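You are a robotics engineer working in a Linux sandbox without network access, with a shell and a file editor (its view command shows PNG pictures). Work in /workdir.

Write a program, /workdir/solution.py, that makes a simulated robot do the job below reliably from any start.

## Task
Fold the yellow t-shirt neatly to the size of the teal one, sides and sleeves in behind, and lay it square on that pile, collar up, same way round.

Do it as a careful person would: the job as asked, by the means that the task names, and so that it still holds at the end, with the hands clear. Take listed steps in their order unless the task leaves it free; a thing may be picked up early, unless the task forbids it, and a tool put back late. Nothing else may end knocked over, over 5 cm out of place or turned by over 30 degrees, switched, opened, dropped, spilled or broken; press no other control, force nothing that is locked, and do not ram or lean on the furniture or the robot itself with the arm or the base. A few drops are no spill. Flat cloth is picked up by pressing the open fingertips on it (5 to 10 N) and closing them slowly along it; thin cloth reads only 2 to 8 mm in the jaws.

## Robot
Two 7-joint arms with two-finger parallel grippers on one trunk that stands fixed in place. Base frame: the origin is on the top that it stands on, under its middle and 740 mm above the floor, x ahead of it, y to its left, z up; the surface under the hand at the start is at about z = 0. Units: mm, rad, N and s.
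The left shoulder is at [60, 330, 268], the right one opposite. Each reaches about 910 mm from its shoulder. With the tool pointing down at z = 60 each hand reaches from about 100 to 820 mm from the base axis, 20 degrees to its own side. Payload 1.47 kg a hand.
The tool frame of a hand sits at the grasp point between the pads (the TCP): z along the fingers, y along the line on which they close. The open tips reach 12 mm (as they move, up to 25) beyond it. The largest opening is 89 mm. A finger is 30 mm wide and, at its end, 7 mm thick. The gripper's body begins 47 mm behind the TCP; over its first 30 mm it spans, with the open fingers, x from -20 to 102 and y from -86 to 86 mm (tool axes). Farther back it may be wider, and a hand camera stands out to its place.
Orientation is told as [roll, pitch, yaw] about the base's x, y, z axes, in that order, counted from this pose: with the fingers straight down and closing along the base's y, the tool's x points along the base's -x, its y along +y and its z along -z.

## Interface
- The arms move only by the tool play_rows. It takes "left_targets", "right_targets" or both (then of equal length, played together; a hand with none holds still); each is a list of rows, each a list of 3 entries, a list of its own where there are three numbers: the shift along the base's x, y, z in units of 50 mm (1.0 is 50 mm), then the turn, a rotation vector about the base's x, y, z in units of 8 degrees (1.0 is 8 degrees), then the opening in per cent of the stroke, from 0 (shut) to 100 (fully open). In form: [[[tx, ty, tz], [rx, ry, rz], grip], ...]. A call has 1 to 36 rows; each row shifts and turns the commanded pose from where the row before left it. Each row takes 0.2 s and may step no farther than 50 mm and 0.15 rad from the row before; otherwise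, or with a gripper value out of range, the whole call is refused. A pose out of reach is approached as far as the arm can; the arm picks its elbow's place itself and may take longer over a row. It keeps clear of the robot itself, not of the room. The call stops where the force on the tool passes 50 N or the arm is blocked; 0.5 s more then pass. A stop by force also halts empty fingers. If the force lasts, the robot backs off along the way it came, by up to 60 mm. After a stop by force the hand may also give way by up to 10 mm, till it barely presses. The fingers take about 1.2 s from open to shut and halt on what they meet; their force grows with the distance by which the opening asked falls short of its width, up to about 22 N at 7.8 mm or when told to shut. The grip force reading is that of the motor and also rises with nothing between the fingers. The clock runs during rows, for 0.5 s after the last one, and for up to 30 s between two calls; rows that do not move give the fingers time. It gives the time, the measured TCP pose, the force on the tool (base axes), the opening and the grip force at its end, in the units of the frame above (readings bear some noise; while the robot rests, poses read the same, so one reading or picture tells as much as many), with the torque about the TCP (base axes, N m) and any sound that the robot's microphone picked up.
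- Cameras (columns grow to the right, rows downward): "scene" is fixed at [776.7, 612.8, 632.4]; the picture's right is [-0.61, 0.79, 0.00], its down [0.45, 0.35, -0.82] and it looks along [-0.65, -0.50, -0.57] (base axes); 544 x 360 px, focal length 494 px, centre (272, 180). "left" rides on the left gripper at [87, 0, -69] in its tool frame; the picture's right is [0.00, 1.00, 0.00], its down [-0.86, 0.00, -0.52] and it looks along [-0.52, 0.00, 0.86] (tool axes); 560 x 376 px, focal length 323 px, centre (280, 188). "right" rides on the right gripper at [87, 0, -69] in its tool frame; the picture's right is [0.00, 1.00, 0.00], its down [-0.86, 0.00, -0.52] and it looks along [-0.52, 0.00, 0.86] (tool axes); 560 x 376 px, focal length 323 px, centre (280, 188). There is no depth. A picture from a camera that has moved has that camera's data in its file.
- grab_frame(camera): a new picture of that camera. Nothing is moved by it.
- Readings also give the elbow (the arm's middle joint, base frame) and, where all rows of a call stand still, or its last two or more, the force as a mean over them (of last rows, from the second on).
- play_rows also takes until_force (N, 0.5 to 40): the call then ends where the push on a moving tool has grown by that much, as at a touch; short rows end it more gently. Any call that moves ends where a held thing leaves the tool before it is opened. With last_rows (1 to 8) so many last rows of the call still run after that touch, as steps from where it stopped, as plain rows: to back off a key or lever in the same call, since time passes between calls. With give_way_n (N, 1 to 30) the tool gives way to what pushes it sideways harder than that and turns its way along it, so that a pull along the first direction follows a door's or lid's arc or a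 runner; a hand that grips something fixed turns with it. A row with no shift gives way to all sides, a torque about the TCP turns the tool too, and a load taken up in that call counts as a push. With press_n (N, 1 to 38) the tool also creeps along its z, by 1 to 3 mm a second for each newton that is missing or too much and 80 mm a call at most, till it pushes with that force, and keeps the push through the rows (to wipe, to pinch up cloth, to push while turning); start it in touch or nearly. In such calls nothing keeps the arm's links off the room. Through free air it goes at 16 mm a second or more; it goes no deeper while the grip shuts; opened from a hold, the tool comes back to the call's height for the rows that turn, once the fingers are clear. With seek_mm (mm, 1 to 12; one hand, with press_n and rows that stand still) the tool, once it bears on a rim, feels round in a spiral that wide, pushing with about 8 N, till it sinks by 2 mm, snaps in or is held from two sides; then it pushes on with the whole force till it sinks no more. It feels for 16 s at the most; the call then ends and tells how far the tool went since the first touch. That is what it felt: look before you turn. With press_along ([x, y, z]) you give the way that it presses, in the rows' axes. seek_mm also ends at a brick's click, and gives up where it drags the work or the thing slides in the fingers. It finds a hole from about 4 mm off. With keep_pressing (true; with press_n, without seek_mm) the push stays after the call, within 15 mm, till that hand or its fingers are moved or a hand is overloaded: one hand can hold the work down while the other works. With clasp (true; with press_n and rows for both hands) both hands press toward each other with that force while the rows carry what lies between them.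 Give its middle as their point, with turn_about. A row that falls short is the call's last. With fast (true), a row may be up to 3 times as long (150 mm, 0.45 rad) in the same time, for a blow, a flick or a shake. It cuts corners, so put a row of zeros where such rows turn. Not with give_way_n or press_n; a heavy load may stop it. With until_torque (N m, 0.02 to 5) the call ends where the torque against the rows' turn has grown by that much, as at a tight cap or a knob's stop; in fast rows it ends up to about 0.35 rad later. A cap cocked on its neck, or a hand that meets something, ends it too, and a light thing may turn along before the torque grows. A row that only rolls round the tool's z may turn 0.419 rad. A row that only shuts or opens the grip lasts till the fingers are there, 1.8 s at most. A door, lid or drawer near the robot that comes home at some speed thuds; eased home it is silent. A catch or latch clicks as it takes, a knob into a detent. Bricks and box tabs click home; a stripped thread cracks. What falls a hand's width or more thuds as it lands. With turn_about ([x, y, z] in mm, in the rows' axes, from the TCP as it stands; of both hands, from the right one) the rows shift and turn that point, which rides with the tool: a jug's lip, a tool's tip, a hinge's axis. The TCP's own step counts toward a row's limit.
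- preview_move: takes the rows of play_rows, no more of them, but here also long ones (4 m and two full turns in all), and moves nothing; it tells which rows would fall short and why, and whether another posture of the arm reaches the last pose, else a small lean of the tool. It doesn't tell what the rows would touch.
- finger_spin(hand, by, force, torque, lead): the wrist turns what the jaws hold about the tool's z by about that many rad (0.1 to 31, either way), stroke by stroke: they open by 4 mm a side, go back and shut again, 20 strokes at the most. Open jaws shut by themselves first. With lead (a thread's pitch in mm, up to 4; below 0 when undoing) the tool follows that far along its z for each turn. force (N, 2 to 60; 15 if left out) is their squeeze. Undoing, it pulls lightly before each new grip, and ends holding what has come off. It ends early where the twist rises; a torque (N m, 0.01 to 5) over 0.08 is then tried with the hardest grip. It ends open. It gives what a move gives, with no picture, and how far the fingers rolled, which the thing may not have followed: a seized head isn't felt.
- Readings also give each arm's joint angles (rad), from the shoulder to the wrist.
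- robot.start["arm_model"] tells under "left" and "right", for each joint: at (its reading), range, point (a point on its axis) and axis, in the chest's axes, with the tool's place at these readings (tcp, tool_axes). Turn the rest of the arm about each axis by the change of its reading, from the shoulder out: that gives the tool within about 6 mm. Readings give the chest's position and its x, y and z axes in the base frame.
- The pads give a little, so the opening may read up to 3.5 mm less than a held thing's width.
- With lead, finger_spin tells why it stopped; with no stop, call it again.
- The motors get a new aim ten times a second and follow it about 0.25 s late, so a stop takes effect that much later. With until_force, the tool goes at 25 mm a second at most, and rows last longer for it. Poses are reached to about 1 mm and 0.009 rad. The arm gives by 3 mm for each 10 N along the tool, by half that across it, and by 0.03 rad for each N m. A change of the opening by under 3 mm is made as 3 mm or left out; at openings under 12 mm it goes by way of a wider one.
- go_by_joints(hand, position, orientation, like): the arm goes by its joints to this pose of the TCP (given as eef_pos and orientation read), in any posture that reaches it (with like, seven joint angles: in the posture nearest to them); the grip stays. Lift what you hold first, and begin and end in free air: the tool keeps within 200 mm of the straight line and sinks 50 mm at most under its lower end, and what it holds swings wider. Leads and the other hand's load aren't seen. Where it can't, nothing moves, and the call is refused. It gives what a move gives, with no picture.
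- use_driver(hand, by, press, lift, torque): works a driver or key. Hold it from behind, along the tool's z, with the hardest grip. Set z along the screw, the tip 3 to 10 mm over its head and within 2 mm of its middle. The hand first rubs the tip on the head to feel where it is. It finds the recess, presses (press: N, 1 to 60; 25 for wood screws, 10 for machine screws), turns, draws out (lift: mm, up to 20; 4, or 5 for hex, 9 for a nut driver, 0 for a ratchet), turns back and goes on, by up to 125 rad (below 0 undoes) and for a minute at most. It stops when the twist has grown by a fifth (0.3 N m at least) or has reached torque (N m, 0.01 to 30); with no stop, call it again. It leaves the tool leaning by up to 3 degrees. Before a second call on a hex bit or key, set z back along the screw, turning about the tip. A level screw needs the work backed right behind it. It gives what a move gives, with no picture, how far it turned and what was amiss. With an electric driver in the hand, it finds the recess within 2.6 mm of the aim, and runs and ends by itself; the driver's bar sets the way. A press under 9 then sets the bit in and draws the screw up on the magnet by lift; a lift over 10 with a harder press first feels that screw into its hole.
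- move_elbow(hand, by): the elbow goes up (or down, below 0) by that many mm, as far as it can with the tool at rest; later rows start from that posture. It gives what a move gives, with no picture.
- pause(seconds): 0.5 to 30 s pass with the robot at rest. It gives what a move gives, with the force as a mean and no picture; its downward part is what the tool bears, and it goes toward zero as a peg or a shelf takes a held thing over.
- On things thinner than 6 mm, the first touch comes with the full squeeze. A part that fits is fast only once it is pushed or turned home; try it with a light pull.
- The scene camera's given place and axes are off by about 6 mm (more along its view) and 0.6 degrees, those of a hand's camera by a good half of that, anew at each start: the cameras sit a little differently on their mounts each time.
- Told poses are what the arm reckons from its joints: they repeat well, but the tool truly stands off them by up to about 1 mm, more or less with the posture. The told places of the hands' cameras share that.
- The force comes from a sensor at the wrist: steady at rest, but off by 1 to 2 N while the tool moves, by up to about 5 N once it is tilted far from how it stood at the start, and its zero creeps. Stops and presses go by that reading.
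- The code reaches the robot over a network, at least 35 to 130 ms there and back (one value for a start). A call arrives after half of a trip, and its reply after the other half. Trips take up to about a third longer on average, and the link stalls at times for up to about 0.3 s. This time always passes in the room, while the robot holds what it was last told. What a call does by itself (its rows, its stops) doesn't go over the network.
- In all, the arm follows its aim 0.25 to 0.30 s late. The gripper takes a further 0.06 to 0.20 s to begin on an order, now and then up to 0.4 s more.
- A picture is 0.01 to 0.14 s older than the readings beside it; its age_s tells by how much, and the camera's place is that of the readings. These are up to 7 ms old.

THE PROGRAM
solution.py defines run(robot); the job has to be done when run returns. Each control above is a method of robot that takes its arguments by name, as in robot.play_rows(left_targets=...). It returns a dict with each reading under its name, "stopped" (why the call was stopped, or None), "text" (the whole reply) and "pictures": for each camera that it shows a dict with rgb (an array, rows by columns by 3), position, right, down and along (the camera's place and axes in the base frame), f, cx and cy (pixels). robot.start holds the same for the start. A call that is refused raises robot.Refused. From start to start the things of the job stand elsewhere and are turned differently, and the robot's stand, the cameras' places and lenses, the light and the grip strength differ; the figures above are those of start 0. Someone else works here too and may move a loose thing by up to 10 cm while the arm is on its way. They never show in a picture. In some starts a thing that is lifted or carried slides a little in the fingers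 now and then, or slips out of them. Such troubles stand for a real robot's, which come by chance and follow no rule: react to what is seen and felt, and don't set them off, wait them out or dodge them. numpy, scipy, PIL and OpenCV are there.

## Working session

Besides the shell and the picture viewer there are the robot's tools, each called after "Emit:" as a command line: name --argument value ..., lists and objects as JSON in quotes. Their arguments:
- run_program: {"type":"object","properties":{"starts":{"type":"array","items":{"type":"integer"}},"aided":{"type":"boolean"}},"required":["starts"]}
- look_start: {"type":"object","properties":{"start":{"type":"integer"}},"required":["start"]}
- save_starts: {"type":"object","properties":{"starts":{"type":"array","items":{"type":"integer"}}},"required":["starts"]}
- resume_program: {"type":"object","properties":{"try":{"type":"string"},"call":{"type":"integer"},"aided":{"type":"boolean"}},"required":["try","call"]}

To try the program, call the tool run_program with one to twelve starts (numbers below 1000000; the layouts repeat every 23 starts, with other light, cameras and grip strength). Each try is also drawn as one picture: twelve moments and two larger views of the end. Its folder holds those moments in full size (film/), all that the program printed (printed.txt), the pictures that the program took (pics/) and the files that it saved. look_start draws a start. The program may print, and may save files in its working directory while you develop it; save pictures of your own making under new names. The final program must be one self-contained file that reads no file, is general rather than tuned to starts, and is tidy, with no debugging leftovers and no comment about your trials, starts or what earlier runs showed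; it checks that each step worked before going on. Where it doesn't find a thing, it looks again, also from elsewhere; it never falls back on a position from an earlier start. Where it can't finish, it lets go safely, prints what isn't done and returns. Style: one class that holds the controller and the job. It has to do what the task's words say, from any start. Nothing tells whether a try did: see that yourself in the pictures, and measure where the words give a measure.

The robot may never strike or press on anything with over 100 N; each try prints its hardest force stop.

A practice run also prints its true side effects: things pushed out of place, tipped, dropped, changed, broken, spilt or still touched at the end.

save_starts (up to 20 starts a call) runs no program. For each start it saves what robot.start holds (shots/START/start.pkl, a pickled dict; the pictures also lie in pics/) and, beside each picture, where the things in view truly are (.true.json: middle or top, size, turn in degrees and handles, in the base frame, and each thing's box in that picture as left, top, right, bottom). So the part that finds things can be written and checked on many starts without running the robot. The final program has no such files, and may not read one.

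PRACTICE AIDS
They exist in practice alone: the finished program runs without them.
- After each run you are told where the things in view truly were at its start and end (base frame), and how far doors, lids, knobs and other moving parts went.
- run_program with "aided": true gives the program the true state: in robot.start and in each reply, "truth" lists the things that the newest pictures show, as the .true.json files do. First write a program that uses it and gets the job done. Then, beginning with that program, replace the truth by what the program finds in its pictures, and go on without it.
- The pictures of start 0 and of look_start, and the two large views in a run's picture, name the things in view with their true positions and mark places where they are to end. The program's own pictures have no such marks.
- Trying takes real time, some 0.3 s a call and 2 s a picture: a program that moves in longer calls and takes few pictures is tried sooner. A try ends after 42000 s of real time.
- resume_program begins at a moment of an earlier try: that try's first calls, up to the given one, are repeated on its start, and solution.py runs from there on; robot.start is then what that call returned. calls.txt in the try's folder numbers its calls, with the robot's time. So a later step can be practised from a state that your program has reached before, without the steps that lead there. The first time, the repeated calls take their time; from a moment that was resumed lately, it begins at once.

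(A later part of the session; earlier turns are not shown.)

Emit:
run_program --starts '[318,310,313,301,303,312,2,3,4,19,20,16]' --aided true

```text
start 318: the program ran to its end; ended at 73 s after 43 calls; force stops 1, the hardest at 50 N; side effects: tee pile was pushed out of place; tee pile was pushed out of place; tee pile is still touched; picture: runs/016_start318/film.png
truly, at the start (base frame, mm): yellow t-shirt middle [467.0, -49.0, 26.0], its own corners (two of the hem, then the upper outer ends) [[450.0, -43.0, 1.0], [485.0, -100.0, 1.0], [507.0, -135.0, 5.0], [400.0, 23.0, 1.0]], the middle of its top edge [470.0, -164.0, 1.0], 24% lying open; folded teal t-shirt middle [349.0, 222.0, 31.0], turned 83.0 degrees; folded white t-shirt middle [352.0, 236.0, 10.0], turned 81.0 degrees
truly, at the end (base frame, mm): yellow t-shirt middle [467.0, -49.0, 26.0], its own corners (two of the hem, then the upper outer ends) [[450.0, -43.0, 1.0], [485.0, -100.0, 1.0], [507.0, -135.0, 5.0], [400.0, 23.0, 1.0]], the middle of its top edge [470.0, -164.0, 1.0], 24% lying open; folded teal t-shirt middle [313.0, -391.0, 22.0], turned 78.0 degrees; folded white t-shirt middle [294.0, -252.0, 13.0], turned 77.0 degrees
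EXC Hitch('stopped in row 23 (right hand): the force on the tool passed its limit at 50 N (the readings

start 310: the program ran to its end; ended at 243 s after 153 calls; force stops 0; side effects: tee pile was pushed out of place; tee pile was pushed out of place; picture: runs/016_start310/film.png
truly, at the start (base frame, mm): yellow t-shirt middle [298.0, 454.0, 26.0], its own corners (two of the hem, then the upper outer ends) [[284.0, 467.0, 1.0], [293.0, 400.0, 1.0], [299.0, 359.0, 5.0], [266.0, 547.0, 1.0]], the middle of its top edge [253.0, 348.0, 1.0], 24% lying open; folded teal t-shirt middle [393.0, 777.0, 31.0], turned 86.0 degrees; folded white t-shirt middle [395.0, 790.0, 10.0], turned 83.0 degrees
truly, at the end (base frame, mm): yellow t-shirt middle [298.0, 454.0, 26.0], its own corners (two of the hem, then the upper outer ends) [[284.0, 467.0, 1.0], [293.0, 400.0, 1.0], [299.0, 359.0, 5.0], [266.0, 547.0, 1.0]], the middle of its top edge [253.0, 348.0, 1.0], 24% lying open; folded teal t-shirt middle [411.0, -95.0, 31.0], turned 4.0 degrees; folded white t-shirt middle [391.0, -169.0, 10.0], turned 6.0 degrees

start 313: the program ran to its end; ended at 333 s after 271 calls; force stops 0; side effects: tee pile was pushed out of place; tee pile was pushed out of place; picture: runs/016_start313/film.png
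truly, at the start (base frame, mm): yellow t-shirt middle [407.0, 448.0, 26.0], its own corners (two of the hem, then the upper outer ends) [[390.0, 458.0, 1.0], [413.0, 395.0, 1.0], [429.0, 356.0, 5.0], [355.0, 532.0, 1.0]], the middle of its top edge [387.0, 336.0, 1.0], 24% lying open; folded teal t-shirt middle [443.0, 637.0, 31.0], turned 72.0 degrees
truly, at the end (base frame, mm): yellow t-shirt middle [407.0, 448.0, 26.0], its own corners (two of the hem, then the upper outer ends) [[390.0, 458.0, 1.0], [413.0, 395.0, 1.0], [429.0, 356.0, 5.0], [355.0, 532.0, 1.0]], the middle of its top edge [387.0, 336.0, 1.0], 24% lying open; folded teal t-shirt middle [183.0, 782.0, 31.0], turned 94.0 degrees; folded white t-shirt middle [236.0, 775.0, 10.0], turned 92.0 degrees

start 301: the program ran to its end; ended at 223 s after 143 calls; force stops 1, the hardest at 50 N; side effects: tee pile was pushed out of place; tee pile was pushed out of place; picture: runs/016_start301/film.png
truly, at the start (base frame, mm): yellow t-shirt middle [199.0, 34.0, 26.0], its own corners (two of the hem, then the upper outer ends) [[215.0, 23.0, 1.0], [198.0, 88.0, 1.0], [187.0, 129.0, 5.0], [242.0, -55.0, 1.0]], the middle of its top edge [231.0, 145.0, 1.0], 24% lying open; folded teal t-shirt middle [312.0, -186.0, 31.0], turned -68.0 degrees; folded white t-shirt middle [314.0, -194.0, 10.0], turned -71.0 degrees
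truly, at the end (base frame, mm): yellow t-shirt middle [201.0, 33.0, 24.0], its own corners (two of the hem, then the upper outer ends) [[215.0, 23.0, 1.0], [198.0, 88.0, 1.0], [187.0, 129.0, 6.0], [235.0, -64.0, 1.0]], the middle of its top edge [233.0, 142.0, 1.0], 25% lying open; folded teal t-shirt middle [592.0, 505.0, 31.0], turned -3.0 degrees; folded white t-shirt middle [580.0, 406.0, 10.0], turned -8.0 degrees

start 303: the program ran to its end; ended at 120 s after 87 calls; force stops 0; side effects: tee pile was pushed out of place; tee pile was pushed out of place; picture: runs/016_start303/film.png
truly, at the start (base frame, mm): yellow t-shirt middle [464.0, -140.0, 26.0], its own corners (two of the hem, then the upper outer ends) [[476.0, -125.0, 1.0], [410.0, -138.0, 1.0], [369.0, -146.0, 5.0], [555.0, -102.0, 1.0]], the middle of its top edge [355.0, -101.0, 1.0], 24% lying open; folded teal t-shirt middle [743.0, -192.0, 31.0], turned 1.0 degrees; folded white t-shirt middle [752.0, -193.0, 10.0], turned -2.0 degrees
truly, at the end (base frame, mm): yellow t-shirt middle [464.0, -140.0, 26.0], its own corners (two of the hem, then the upper outer ends) [[476.0, -125.0, 1.0], [410.0, -138.0, 1.0], [369.0, -146.0, 5.0], [555.0, -102.0, 1.0]], the middle of its top edge [355.0, -101.0, 1.0], 24% lying open; folded teal t-shirt middle [616.0, 178.0, 31.0], turned 10.0 degrees; folded white t-shirt middle [649.0, 108.0, 10.0], turned 7.0 degrees

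start 312: the program ran to its end; ended at 270 s after 159 calls; force stops 0; side effects: tee pile was pushed out of place; tee pile was pushed out of place; picture: runs/016_start312/film.png
truly, at the start (base frame, mm): yellow t-shirt middle [498.0, 171.0, 26.0], its own corners (two of the hem, then the upper outer ends) [[488.0, 186.0, 1.0], [481.0, 120.0, 1.0], [477.0, 78.0, 5.0], [488.0, 269.0, 1.0]], the middle of its top edge [430.0, 78.0, 1.0], 24% lying open
truly, at the end (base frame, mm): yellow t-shirt middle [498.0, 164.0, 24.0], its own corners (two of the hem, then the upper outer ends) [[487.0, 183.0, 1.0], [486.0, 113.0, 1.0], [487.0, 70.0, 5.0], [483.0, 267.0, 1.0]], the middle of its top edge [446.0, 55.0, 2.0], 24% lying open; folded teal t-shirt middle [301.0, -311.0, 31.0], turned 164.0 degrees; folded white t-shirt middle [344.0, -261.0, 10.0], turned 156.0 degrees

start 2: the program ran to its end; ended at 495 s after 286 calls; force stops 3, the hardest at 51 N; side effects: tee pile was pushed out of place; picture: runs/016_start2/film.png
truly, at the start (base frame, mm): yellow t-shirt middle [199.0, 34.0, 26.0], its own corners (two of the hem, then the upper outer ends) [[215.0, 23.0, 1.0], [198.0, 88.0, 1.0], [187.0, 129.0, 5.0], [242.0, -55.0, 1.0]], the middle of its top edge [231.0, 145.0, 1.0], 24% lying open; folded teal t-shirt middle [312.0, -186.0, 31.0], turned -68.0 degrees
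truly, at the end (base frame, mm): yellow t-shirt middle [188.0, 34.0, 23.0], its own corners (two of the hem, then the upper outer ends) [[202.0, 24.0, 1.0], [198.0, 88.0, 1.0], [196.0, 130.0, 6.0], [214.0, -64.0, 1.0]], the middle of its top edge [242.0, 133.0, 2.0], 24% lying open; folded teal t-shirt middle [541.0, -261.0, 31.0], turned -89.0 degrees; folded white t-shirt middle [558.0, -239.0, 10.0], turned -86.0 degrees

start 3: the program ran to its end; ended at 408 s after 240 calls; force stops 2, the hardest at 50 N; side effects: tee pile was pushed out of place; tee pile was pushed out of place; picture: runs/016_start3/film.png
truly, at the start (base frame, mm): yellow t-shirt middle [225.0, 75.0, 26.0], its own corners (two of the hem, then the upper outer ends) [[243.0, 69.0, 1.0], [207.0, 125.0, 1.0], [183.0, 161.0, 5.0], [294.0, 4.0, 1.0]], the middle of its top edge [220.0, 190.0, 1.0], 24% lying open; folded teal t-shirt middle [304.0, -201.0, 31.0], turned -64.0 degrees; folded white t-shirt middle [306.0, -212.0, 10.0], turned -66.0 degrees
truly, at the end (base frame, mm): yellow t-shirt middle [225.0, 74.0, 25.0], its own corners (two of the hem, then the upper outer ends) [[243.0, 69.0, 1.0], [207.0, 125.0, 1.0], [183.0, 160.0, 6.0], [294.0, 4.0, 1.0]], the middle of its top edge [219.0, 193.0, 2.0], 24% lying open; folded teal t-shirt middle [507.0, 103.0, 31.0], turned -4.0 degrees; folded white t-shirt middle [480.0, 62.0, 10.0], turned 1.0 degrees

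start 4: the program ran to its end; ended at 471 s after 328 calls; force stops 2, the hardest at 62 N; side effects: tee pile was pushed out of place; picture: runs/016_start4/film.png
truly, at the start (base frame, mm): yellow t-shirt middle [464.0, -140.0, 26.0], its own corners (two of the hem, then the upper outer ends) [[476.0, -125.0, 1.0], [410.0, -138.0, 1.0], [369.0, -146.0, 5.0], [555.0, -102.0, 1.0]], the middle of its top edge [355.0, -101.0, 1.0], 24% lying open
truly, at the end (base frame, mm): yellow t-shirt middle [464.0, -140.0, 26.0], its own corners (two of the hem, then the upper outer ends) [[476.0, -125.0, 1.0], [410.0, -138.0, 1.0], [369.0, -146.0, 5.0], [555.0, -102.0, 1.0]], the middle of its top edge [355.0, -101.0, 1.0], 24% lying open; folded teal t-shirt middle [571.0, 319.0, 31.0], turned 5.0 degrees; folded white t-shirt middle [543.0, 290.0, 10.0], turned 1.0 degrees

start 19: the program ran to its end; ended at 488 s after 287 calls; force stops 0; side effects: tee pile was pushed out of place; tee pile was pushed out of place; picture: runs/016_start19/film.png
truly, at the start (base frame, mm): yellow t-shirt middle [467.0, -49.0, 26.0], its own corners (two of the hem, then the upper outer ends) [[450.0, -43.0, 1.0], [485.0, -99.0, 1.0], [507.0, -135.0, 5.0], [400.0, 23.0, 1.0]], the middle of its top edge [470.0, -164.0, 1.0], 24% lying open; folded teal t-shirt middle [349.0, 222.0, 31.0], turned 83.0 degrees; folded white t-shirt middle [352.0, 237.0, 10.0], turned 81.0 degrees
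truly, at the end (base frame, mm): yellow t-shirt middle [467.0, -49.0, 26.0], its own corners (two of the hem, then the upper outer ends) [[450.0, -43.0, 1.0], [485.0, -99.0, 1.0], [507.0, -135.0, 5.0], [395.0, 14.0, 1.0]], the middle of its top edge [470.0, -164.0, 1.0], 24% lying open; folded teal t-shirt middle [249.0, 119.0, 31.0], turned -1.0 degrees; folded white t-shirt middle [202.0, 34.0, 10.0], turned 1.0 degrees

start 20: the program ran to its end; ended at 149 s after 99 calls; force stops 0; side effects: tee pile was pushed out of place; tee pile was pushed out of place; picture: runs/016_start20/film.png
truly, at the start (base frame, mm): yellow t-shirt middle [456.0, -63.0, 26.0], its own corners (two of the hem, then the upper outer ends) [[437.0, -59.0, 1.0], [479.0, -111.0, 1.0], [505.0, -144.0, 5.0], [380.0, 1.0, 1.0]], the middle of its top edge [472.0, -177.0, 1.0], 24% lying open; folded teal t-shirt middle [392.0, 281.0, 31.0], turned 68.0 degrees; folded white t-shirt middle [398.0, 284.0, 10.0], turned 66.0 degrees
truly, at the end (base frame, mm): yellow t-shirt middle [455.0, -63.0, 26.0], its own corners (two of the hem, then the upper outer ends) [[437.0, -59.0, 1.0], [479.0, -111.0, 1.0], [505.0, -144.0, 5.0], [380.0, 1.0, 1.0]], the middle of its top edge [472.0, -177.0, 1.0], 24% lying open; folded teal t-shirt middle [361.0, -361.0, 24.0], turned 19.0 degrees; folded white t-shirt middle [291.0, -202.0, 10.0], turned 16.0 degrees

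start 16: the program ran to its end; ended at 147 s after 97 calls; force stops 0; side effects: tee pile was pushed out of place; tee pile was pushed out of place; picture: runs/016_start16/film.png
truly, at the start (base frame, mm): yellow t-shirt middle [521.0, 102.0, 26.0], its own corners (two of the hem, then the upper outer ends) [[511.0, 118.0, 1.0], [503.0, 52.0, 1.0], [499.0, 10.0, 5.0], [513.0, 201.0, 1.0]], the middle of its top edge [452.0, 11.0, 1.0], 24% lying open
truly, at the end (base frame, mm): yellow t-shirt middle [561.0, 204.0, 21.0], its own corners (two of the hem, then the upper outer ends) [[547.0, 214.0, 1.0], [576.0, 155.0, 1.0], [591.0, 116.0, 5.0], [466.0, 259.0, 1.0]], the middle of its top edge [554.0, 89.0, 2.0], 24% lying open; folded teal t-shirt middle [263.0, 198.0, 31.0], turned 138.0 degrees; folded white t-shirt middle [301.0, 275.0, 10.0], turned 124.0 degrees
```

```bash
cd /workdir/runs; grep -h PROBE 016_start{2,310,4,313}/log.txt | cut -c1-150; grep -h EARLY 016*/log.txt | cut -c1-900; for d in 016_start*; do echo "== $d"; grep -h RESULT $d/log.txt | cut -c8-200; done
```

```text
PROBE left (480+270j) 0.0 1 tcp [480.3, 270.3, 12.3] F [-2.0, 0.2, 5.7] height -11.7
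PROBE left (480+270j) 0.12 1 tcp [479.7, 266.7, 13.8] F [0.5, 0.6, 2.9] height -10.0
PROBE left (480+270j) 0.22 1 tcp [478.8, 264.2, 15.2] F [-0.7, 0.8, 3.6] height -8.2
PROBE left (480+270j) 0.32 1 tcp [479.7, 262.3, 16.2] F [-2.0, 1.1, 5.9] height -6.6
PROBE left (480+270j) 0.42 1 tcp [479.4, 259.7, 17.2] F [-2.3, 1.8, 6.0] height -4.7
PROBE left (480+270j) 0.22 -1 tcp [481.3, 275.7, 15.2] F [-1.5, -0.1, 4.7] height -8.2
PROBE left (480+270j) 0.42 -1 tcp [481.4, 279.6, 17.0] F [-1.2, -0.5, 3.8] height -4.9
PROBE left (360+30j) 0.0 1 tcp [359.6, 30.3, 12.3] F [-1.4, 1.9, 5.9] height -11.7
PROBE left (360+30j) 0.12 1 tcp [357.7, 27.3, 14.2] F [-0.7, 1.6, 3.8] height -9.6
PROBE left (360+30j) 0.22 1 tcp [356.2, 25.4, 15.5] F [-0.4, 2.0, 3.4] height -7.9
PROBE left (360+30j) 0.32 1 tcp [354.6, 24.4, 16.6] F [-0.6, 2.8, 3.6] height -6.2
PROBE left (360+30j) 0.42 1 tcp [352.2, 23.5, 17.5] F [-0.3, 2.8, 3.5] height -4.5
PROBE left (360+30j) 0.22 -1 tcp [364.6, 33.6, 15.5] F [-1.2, -0.3, 3.6] height -7.9
PROBE left (360+30j) 0.42 -1 tcp [366.6, 36.4, 17.5] F [-1.2, -0.9, 3.4] height -4.4
PROBE left (450+150j) 0.0 1 tcp [450.7, 150.1, 12.2] F [-2.0, 0.9, 5.5] height -11.8
PROBE left (450+150j) 0.12 1 tcp [448.8, 147.0, 13.9] F [-1.1, 0.6, 3.2] height -9.9
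PROBE left (450+150j) 0.22 1 tcp [447.8, 146.4, 15.2] F [-0.4, 1.0, 3.6] height -8.2
PROBE left (450+150j) 0.32 1 tcp [447.0, 142.9, 16.2] F [-1.4, 1.3, 6.0] height -6.6
PROBE left (450+150j) 0.42 1 tcp [446.2, 140.7, 17.2] F [-0.3, 1.1, 3.6] height -4.7
PROBE left (450+150j) 0.22 -1 tcp [452.6, 154.8, 15.0] F [-0.1, 0.8, 2.5] height -8.4
PROBE left (450+150j) 0.42 -1 tcp [454.6, 159.0, 17.3] F [-1.9, 0.7, 3.3] height -4.7
PROBE left (360+30j) 0.0 1 tcp [359.9, 29.7, 12.5] F [-1.4, 2.1, 5.8] height -11.5
PROBE left (360+30j) 0.12 1 tcp [358.5, 27.9, 14.2] F [-0.9, 1.8, 5.1] height -9.6
PROBE left (360+30j) 0.22 1 tcp [356.1, 25.9, 15.4] F [-0.7, 1.2, 3.3] height -8.0
PROBE left (360+30j) 0.32 1 tcp [355.1, 24.0, 16.6] F [-1.1, 1.2, 3.4] height -6.2
PROBE left (360+30j) 0.42 1 tcp [353.0, 22.6, 17.7] F [-1.1, 1.2, 3.6] height -4.2
PROBE left (360+30j) 0.22 -1 tcp [363.8, 33.1, 15.6] F [-1.0, 0.6, 3.3] height -7.8
PROBE left (360+30j) 0.42 -1 tcp [366.7, 36.4, 17.5] F [-1.2, 0.6, 3.6] height -4.4
EARLY time: 213.2 left_eef_pos: [259.3, 567.4, 324.1] left_orientation: [0.003, 0.0, -2.269] left_contact_force: [0.0, -0.6, -0.3] left_moment: [0.09, 0.0, -0.01] left_gripper_width: 88.8 left_grasp_force: 0.0 left_joint angles: [-0.873, -0.579, -0.003, 2.29, 0.003, 1.429, -0.002] left_elbow: [-15.1, 241.0, 542.1] right_eef_pos: [267.7, 118.1, 51.4] right_orientation: [-0.002, 0.005, -2.267] right_contact_force: [-2.1, -2.0, 6.3] right_moment: [-0.15, 0.01, -0.02] right_gripper_width: 89.1 right_grasp_force: 0.1 right_joint angles: [3.079, -1.194, -1.696, 2.046, -1.286, 1.292, 1.045] right_elbow: [338.0, -296.0, 370.0] right hand out of reach, approached as far as the arm can: row 1 (row 1: joint 1 at its end (1 is at the shoulder); short by 9.0 mm and 0.0 rad) right joints allow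 a turn about the tool's z of: [1.92, -4.014] chest position: [-0.1, -0.1, 267.9] chest axes: [[1.0, 0.0, 0.00
EARLY time: 477.4 left_eef_pos: [259.2, 567.1, 324.0] left_orientation: [0.0, 0.0, -2.271] left_contact_force: [-0.4, 0.0, -0.5] left_moment: [0.02, -0.06, -0.01] left_gripper_width: 88.8 left_grasp_force: 0.0 left_joint angles: [-0.867, -0.579, -0.003, 2.29, -0.002, 1.429, 0.002] left_elbow: [-16.0, 241.0, 542.0] right_eef_pos: [254.6, 114.4, 51.0] right_orientation: [-0.005, 0.0, -1.971] right_contact_force: [-1.4, -2.3, 6.1] right_moment: [-0.04, 0.02, -0.03] right_gripper_width: 89.8 right_grasp_force: 0.6 right_joint angles: [3.079, -1.176, -1.696, 2.075, -1.271, 1.276, 0.771] right_elbow: [335.9, -294.9, 373.9] right hand out of reach, approached as far as the arm can: row 12 (row 12: joint 1 at its end (1 is at the shoulder); short by 11.0 mm and 0.0 rad) right joints allow a turn about the tool's z of: [2.269, -3.84] chest position: [-0.1, -0.1, 267.9] chest axes: [[1.0, 0.0, 0.0
== 016_start16
push (0.12, 3) left len 128 ang 7 white -1j turn 1 now (3-0j) miss -18j -10 z20 F[-0.0, -2.0, 4.0] w89.7 | z19 F[-0.0, -2.0, 4.0] w89.7
drag (5, 30) left len 539 ang 86 white (-86+2j) turn -12 now (-86-1j) miss (-19-2j) -1 
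== 016_start19
push (0.0, 3) left len 161 ang -0 white (-9+2j) turn 1 now (7+3j) miss (-2+4j) -2 z17 F[0.0, -1.0, -0.0] w88.8 | z17 F[0.0, -1.0, -0.0] w88.8
drag (18, 30) left len 539 ang -0 white (-1-0j) turn 0 now (-7-4j) miss (-4+2j) -0 
drag (5, 30) left len 480 ang -26 white (-28-4j) turn 1 now (-21-2j) miss (-20-0j) 0 
push (0.12, 3) left len 522 ang 29 white (-24-5j) turn -1 now (-3-5j) miss (2-0j) 2 z19 F[0.0, 0.0, 0.0] w88.8 | z18 F[0.0, -0.0, -1.0] w88.8
drag (8, 14) right len 520 ang -29 white (-4-1j) turn 0 now (-1+4j) miss (-199-18j) 12 
push (0.22, 3) left len 241 ang -0 white (2-0j) turn 0 now 4j miss (3-0j) -2 z19 F[0.0, -1.0, -0.0] w88.8 | z20 F[0.0, -1.0, -0.0] w88.8
push (0.0, 3) left len 528 ang 29 white (5-3j) turn 1 now (5-7j) miss (-3+16j) 1 z18 F[-0.0, -0.0, 0.0] w88.8 | z17 F[0.0, 0.0, -1.0] w88.8
drag (8, 30) left len 520 ang -57 white (6-7j) turn 0 now (2+1j) miss (-8+1j) 0 
push (0.32, 3) left len 528 ang 29 white (2-7j) turn 0 now -7j miss (3-7j) 1 z22 F[1.0, 2.0, 3.0] w90.1 | z21 F[1.0, 1.0, 1.0] w89.1
drag (13, 30) right len 520 ang -29 white (3+1j) turn 0 now (-4-1j) miss (-6+4j) 2 
no truth
no truth
drag (18, 30) right len 528 ang -86 white (1-4j) turn 1 now (9+2j) miss (-4-0j) -0 
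push (0.42, None) left len 284 ang -0 white (-5+2j) turn -1 now (4+4j) miss (10-4j) -2 z21 F[-0.0, -2.0, 3.0] w89.1 | z20 F[-0.0, -2.0, 3.0] w89.8
push (0.22, None) left len 528 ang -0 white (-6+3j) turn 0 now (-9-1j) miss (7+7j) 6 z25 F[1.0, 2.0, 3.0] w89.8 | z24 F[0.0, 2.0, 2.0] w90.1
drag (5, 30) right len 497 ang -0 white (-104+20j) turn -2 now (-95+22j) miss (-244+8j) 9 
== 016_start2
push (0.32, 3) right len 166 ang -9 white (-8+7j) turn 2 now (-0+4j) miss (4-8j) -2 z22 F[-0.0, 2.0, 3.0] w89.1 | z22 F[-0.0, 2.0, 3.0] w89.1
drag (13, 30) right len 528 ang -29 white (-9+3j) turn 0 now (-7-0j) miss (-2-1j) -0 
push (0.42, 2) left len 522 ang 0 white (-43+8j) turn 3 now (-37+7j) miss (-8+5j) -1 z25 F[2.0, 5.0, 10.0] w91.3 | z31 F[4.0, 11.0, 23.0] w91.5
push (0.12, 3) right len 528 ang 0 white (-39-2j) turn -2 now (-1-6j) miss (1+9j) 1 z17 F[-0.0, 0.0, 0.0] w88.9 | z18 F[-0.0, -1.0, 0.0] w88.9
drag (18, 30) left len 520 ang -29 white (-2-5j) turn 0 now 1j miss (-7+3j) 1 
push (0.22, 6) right len 160 ang 18 white (1-4j) turn 0 now (-0-4j) miss (8-2j) -4 z23 F[1.0, -1.0, 2.0] w88.9 | z22 F[2.0, -0.0, 2.0] w88.9
drag (5, 30) right len 488 ang 53 white (4-1j) turn 0 now (3+3j) miss (-18+3j) -5 
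no truth
no truth
drag (8, 14) left len 522 ang -29 white (-6-0j) turn 0 now (19-14j) miss (-8-1j) 1 
push (0.42, 2) left len 522 ang 0 white (-11-12j) turn 3 now (-30+2j) miss (-185+20j) 5 z30 F[1.0, 10.0, 18.0] w89.5 HITCH stopped in row 5 (left hand): the force on the tool passed its limit a
push (0.12, 3) left len 528 ang 0 white (-33-2j) turn -4 now (-4-7j) miss (1-13j) 0 z18 F[0.0, 0.0, -0.0] w88.9 | z17 F[-0.0, -0.0, -0.0] w88.9
drag (8, 30) left len 522 ang 0 white (-0-0j) turn 0 now (3+7j) miss (-2+2j) 0 
push (0.22, None) left len 522 ang 0 white (-1-2j) turn -1 now (-4-9j) miss (5-9j) 1 z25 F[1.0, -2.0, 3.0] w88.9 | z25 F[0.0, -3.0, 5.0] w89.1
push (0.42, None) left len 528 ang 0 white (-23+12j) turn 3 now (-18+20j) miss (-181-9j) 6 z25 F[-0.0, 6.0, 10.0] w89.5 HITCH stopped in row 6 (left hand): the force on the tool passed its limi
drag (13, 30) right len 522 ang 0 white (-0+1j) turn 0 now (-20+19j) miss (-5-0j) -1 
== 016_start20
push (0.32, 3) left len 320 ang -53 white (6-6j) turn 0 now (1-1j) miss (9+3j) 4 z23 F[2.0, 3.0, 6.0] w89.2 | z18 F[-0.0, 0.0, 0.0] w88.8
drag (8, 30) right len 482 ang -0 white (-172+2j) turn -1 now (-174+1j) miss (-12+0j) -1 
== 016_start3
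push (0.42, 2) right len 120 ang 0 white (-4+2j) turn 1 now (6-1j) miss (7-2j) -1 z21 F[-1.0, 1.0, 2.0] w88.9 | z21 F[-1.0, 2.0, 4.0] w89.2
drag (8, 14) left len 520 ang 86 white (2+5j) turn 0 now (2-2j) miss (-11+3j) -3 
push (0.12, 3) left len 488 ang -0 white (5-2j) turn 0 now (6-4j) miss (-0-11j) 1 z19 F[0.0, 1.0, 0.0] w88.9 | z19 F[0.0, -0.0, 1.0] w88.9
push (0.22, 6) left len 539 ang -0 white (-3+9j) turn 3 now (-9+13j) miss (5+2j) 6 z23 F[-1.0, 2.0, 3.0] w89.9 | z24 F[-2.0, 3.0, 7.0] w88.5
drag (8, 30) left len 528 ang -0 white (-1+0j) turn 0 now (9-12j) miss (-2-1j) 1 
push (0.22, 3) left len 520 ang -0 white (6-0j) turn -1 now (-4+10j) miss (10-1j) -3 z20 F[-0.0, 1.0, 1.0] w88.9 | z18 F[0.0, -0.0, -0.0] w88.9
push (0.0, 3) right len 456 ang -0 white (-2-2j) turn 0 now (-1-12j) miss (-3-9j) -1 z15 F[-1.0, -1.0, 1.0] w88.9 | z17 F[-0.0, -1.0, -0.0] w88.9
drag (13, 30) left len 522 ang -0 white -0j turn 1 now (-1+12j) miss (-3+4j) -0 
push (0.32, 3) right len 522 ang -0 white (-39+14j) turn 0 now (-38+2j) miss (-164-22j) 1 z30 F[2.0, -8.0, 15.0] w91.7 HITCH stopped in row 6 (right hand): the force on the tool passed its limi
push (0.42, 2) left len 482 ang -26 white (-46-2j) turn 1 now (-8-4j) miss (9-3j) 0 z22 F[-1.0, 2.0, 5.0] w89.6 | z21 F[-1.0, 2.0, 6.0] w89.6
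drag (18, 30) left len 522 ang -0 white 1j turn 0 now (8+4j) miss (-5-2j) 1 
push (0.12, 3) left len 522 ang -0 white (4+1j) turn -1 now (-4-3j) miss (4-13j) -3 z19 F[0.0, -0.0, -0.0] w88.9 | z18 F[0.0, -0.0, -0.0] w88.9
push (0.22, 6) right len 488 ang -0 white (-42+29j) turn 3 now (-38+31j) miss (-190-42j) -0 z30 F[0.0, -7.0, 13.0] w90.6 HITCH stopped in row 6 (right hand): the force on the tool passed its li
== 016_start301
push (0.0, 3) right len 128 ang 0 white (-7+2j) turn 2 now -1j miss (-3-5j) -2 z16 F[0.0, 0.0, 0.0] w88.8 | z18 F[0.0, 0.0, 0.0] w88.8
drag (5, 30) left len 539 ang 57 white (-2-4j) turn 0 now (-3-4j) miss (-11-1j) -1 
no truth
no truth
drag (8, 14) left len 520 ang -0 white (-57+0j) turn 0 now (-99+7j) miss (-4-1j) -0 
== 016_start303
push (0.42, 2) right len 406 ang 22 white (-74+2j) turn 0 now (-77-7j) miss (-14-30j) -14 z31 F[2.0, -6.0, 12.0] w91.1 | z26 F[2.0, -5.0, 10.0] w91.5
== 016_start310
push (0.12, 3) left len 280 ang -0 white (3+3j) turn 0 now (2-10j) miss (6+2j) 4 z18 F[-0.0, -0.0, 0.0] w88.8 | z18 F[-0.0, -1.0, 0.0] w88.8
drag (8, 30) left len 528 ang -86 white (-3-4j) turn 1 now (-4+6j) miss (-14+2j) 1 
push (0.22, 6) left len 522 ang -29 white (-2+8j) turn 1 now (-7+13j) miss (10+2j) 4 z25 F[1.0, 2.0, 6.0] w89.6 | z23 F[3.0, 3.0, 6.0] w89.3
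push (0.22, 3) right len 539 ang -0 white (-1-6j) turn -1 now (-3+9j) miss (5-13j) -7 z19 F[-1.0, 2.0, 2.0] w88.8 | z19 F[0.0, 1.0, 1.0] w88.8
drag (13, 30) right len 553 ang 0 white 0j turn 1 now (2-9j) miss (-5-1j) -1 
push (0.0, 3) right len 539 ang -0 white (-1-0j) turn 0 now (-4+8j) miss (3-7j) -6 z17 F[-1.0, 0.0, -0.0] w88.8 | z17 F[-1.0, -0.0, -0.0] w88.8
push (0.32, 3) right len 440 ang 24 white (-78+32j) turn 3 now (-72+25j) miss (-12+14j) 14 z28 F[-5.0, -8.0, 16.0] w89.3 | z17 F[-3.0, -5.0, 10.0] w91.5
== 016_start312
drag (13, 30) left len 528 ang 86 white (-1+3j) turn -1 now (-4-3j) miss (-6+2j) -1 
push (0.0, 3) left len 553 ang -29 white (-1+1j) turn 2 now (-6+3j) miss (-8+28j) 3 z17 F[-0.0, -0.0, 0.0] w88.8 | z16 F[0.0, 0.0, -0.0] w88.8
push (0.32, 3) right len 170 ang 9 white (6-2j) turn -1 now (3+4j) miss (7-6j) 1 z22 F[-0.0, 3.0, 4.0] w89.3 | z20 F[-0.0, 2.0, 4.0] w89.9
drag (18, 30) right len 482 ang -0 white (-0-0j) turn 0 now (-1-5j) miss (-1-1j) -0 
push (0.42, 2) left len 366 ang -40 white (5-4j) turn 2 now (6+1j) miss (6+17j) 1 z22 F[1.0, 5.0, 8.0] w89.6 | z20 F[2.0, 2.0, 4.0] w89.9
drag (5, 30) right len 482 ang 79 white (2+8j) turn 0 now (2+2j) miss (-16+3j) -5 
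push (0.22, 6) left len 366 ang 20 white (-62+19j) turn -8 now (-64+17j) miss (-12+15j) 13 z30 F[6.0, 3.0, 11.0] w91.2 | z23 F[6.0, 5.0, 14.0] w91.5
== 016_start313
push (0.0, 3) left len 373 ang 20 white (7+4j) turn 0 now (6-4j) miss (-5+14j) 3 z16 F[-0.0, -0.0, 0.0] w88.7 | z18 F[0.0, -0.0, -0.0] w88.7
drag (8, 14) left len 488 ang -26 white (5+1j) turn 0 now (-1+5j) miss (-4+3j) 0 
drag (8, 30) left len 442 ang 24 white (4-2j) turn 0 now (4-7j) miss (-3+0j) 1 
push (0.12, 3) left len 402 ang -44 white (6-4j) turn 0 now (4+4j) miss (-3-0j) 8 z19 F[-0.0, -0.0, 0.0] w88.7 | z18 F[-1.0, -0.0, 0.0] w88.7
push (0.22, 6) left len 440 ang 24 white (-36+5j) turn 1 now (-40+1j) miss (-13+58j) 30 z28 F[5.0, -3.0, 10.0] w89.9 | z28 F[9.0, -3.0, 19.0] w87.7
drag (13, 30) left len 488 ang -53 white (4-3j) turn 0 now (43+3j) miss (-6+2j) 2 
push (0.0, 3) left len 402 ang 22 white (11-9j) turn 0 now (-32-8j) miss (35+2j) -0 z16 F[-1.0, -1.0, 0.0] w88.7 | z17 F[-0.0, -0.0, 0.0] w88.7
drag (18, 30) left len 442 ang -24 white (5-9j) turn 0 now (37-1j) miss (-6+4j) 1 
drag (5, 30) left len 482 ang 26 white (4-7j) turn 0 now (-33-6j) miss (-10+1j) -0 
push (0.42, None) left len 402 ang -22 white (-37-6j) turn 0 now (-4+1j) miss (5+8j) 9 z22 F[-3.0, 0.0, 5.0] w89.3 | z20 F[-4.0, 0.0, 6.0] w90.5
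push (0.22, None) left len 373 ang 20 white (-57-3j) turn 0 now (-53-3j) miss (-9+1j) 1 z33 F[6.0, -4.0, 12.0] w89.6 | z30 F[9.0, -4.0, 21.0] w91.5
== 016_start318
== 016_start4
push (0.12, 3) right len 414 ang -0 white (6+1j) turn 0 now (3-7j) miss (3-9j) 2 z16 F[0.0, -0.0, -0.0] w88.8 | z18 F[-0.0, -1.0, 1.0] w88.8
drag (18, 30) left len 497 ang -0 white (-1+2j) turn 0 now (-9-1j) miss (-5-2j) -1 
push (0.22, 6) left len 128 ang 7 white (3+12j) turn 0 now (8+5j) miss (-4+7j) 4 z24 F[-0.0, -2.0, 2.0] w88.8 | z24 F[-0.0, -7.0, 6.0] w89.2
no truth
no truth
drag (8, 14) left len 482 ang 26 white (3-1j) turn 1 now (5+15j) miss (-10-7j) -2 
drag (8, 30) left len 482 ang -26 white (1-2j) turn -1 now (-7-16j) miss (-5+2j) 0 
push (0.22, 6) right len 128 ang 7 white (-11+11j) turn -3 now (6+12j) miss (-8-2j) 9 z23 F[-0.0, -0.0, 0.0] w88.8 HITCH stopped in row 4 (right hand): the force on the tool passed its limit 
push (0.22, 3) left len 128 ang 7 white (-9+9j) turn 2 now (-4-3j) miss (5-5j) 4 z20 F[0.0, 1.0, -0.0] w88.8 | z19 F[0.0, 1.0, 0.0] w88.8
drag (13, 30) left len 539 ang -0 white (-1+0j) turn 0 now (-0+5j) miss (-4-3j) -0 
drag (18, 30) left len 482 ang -26 white (-1-1j) turn 0 now (-2-6j) miss (-4+0j) -1 
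push (0.22, None) right len 249 ang -0 white (-18+26j) turn -1 now (-11+26j) miss (-113+1j) 11 z28 F[-2.0, -6.0, 10.0] w89.9 HITCH stopped in row 3 (right hand): the force on the tool passed it
drag (5, 30) left len 414 ang -0 white (3-0j) turn 0 now (-23-12j) miss (-9+1j) -4 
push (0.22, None) left len 166 ang -0 white (-19+10j) turn 0 now (-18+36j) miss (-5+1j) -1 z30 F[2.0, -3.0, 6.0] w89.5 | z30 F[3.0, -7.0, 15.0] w89.2
```

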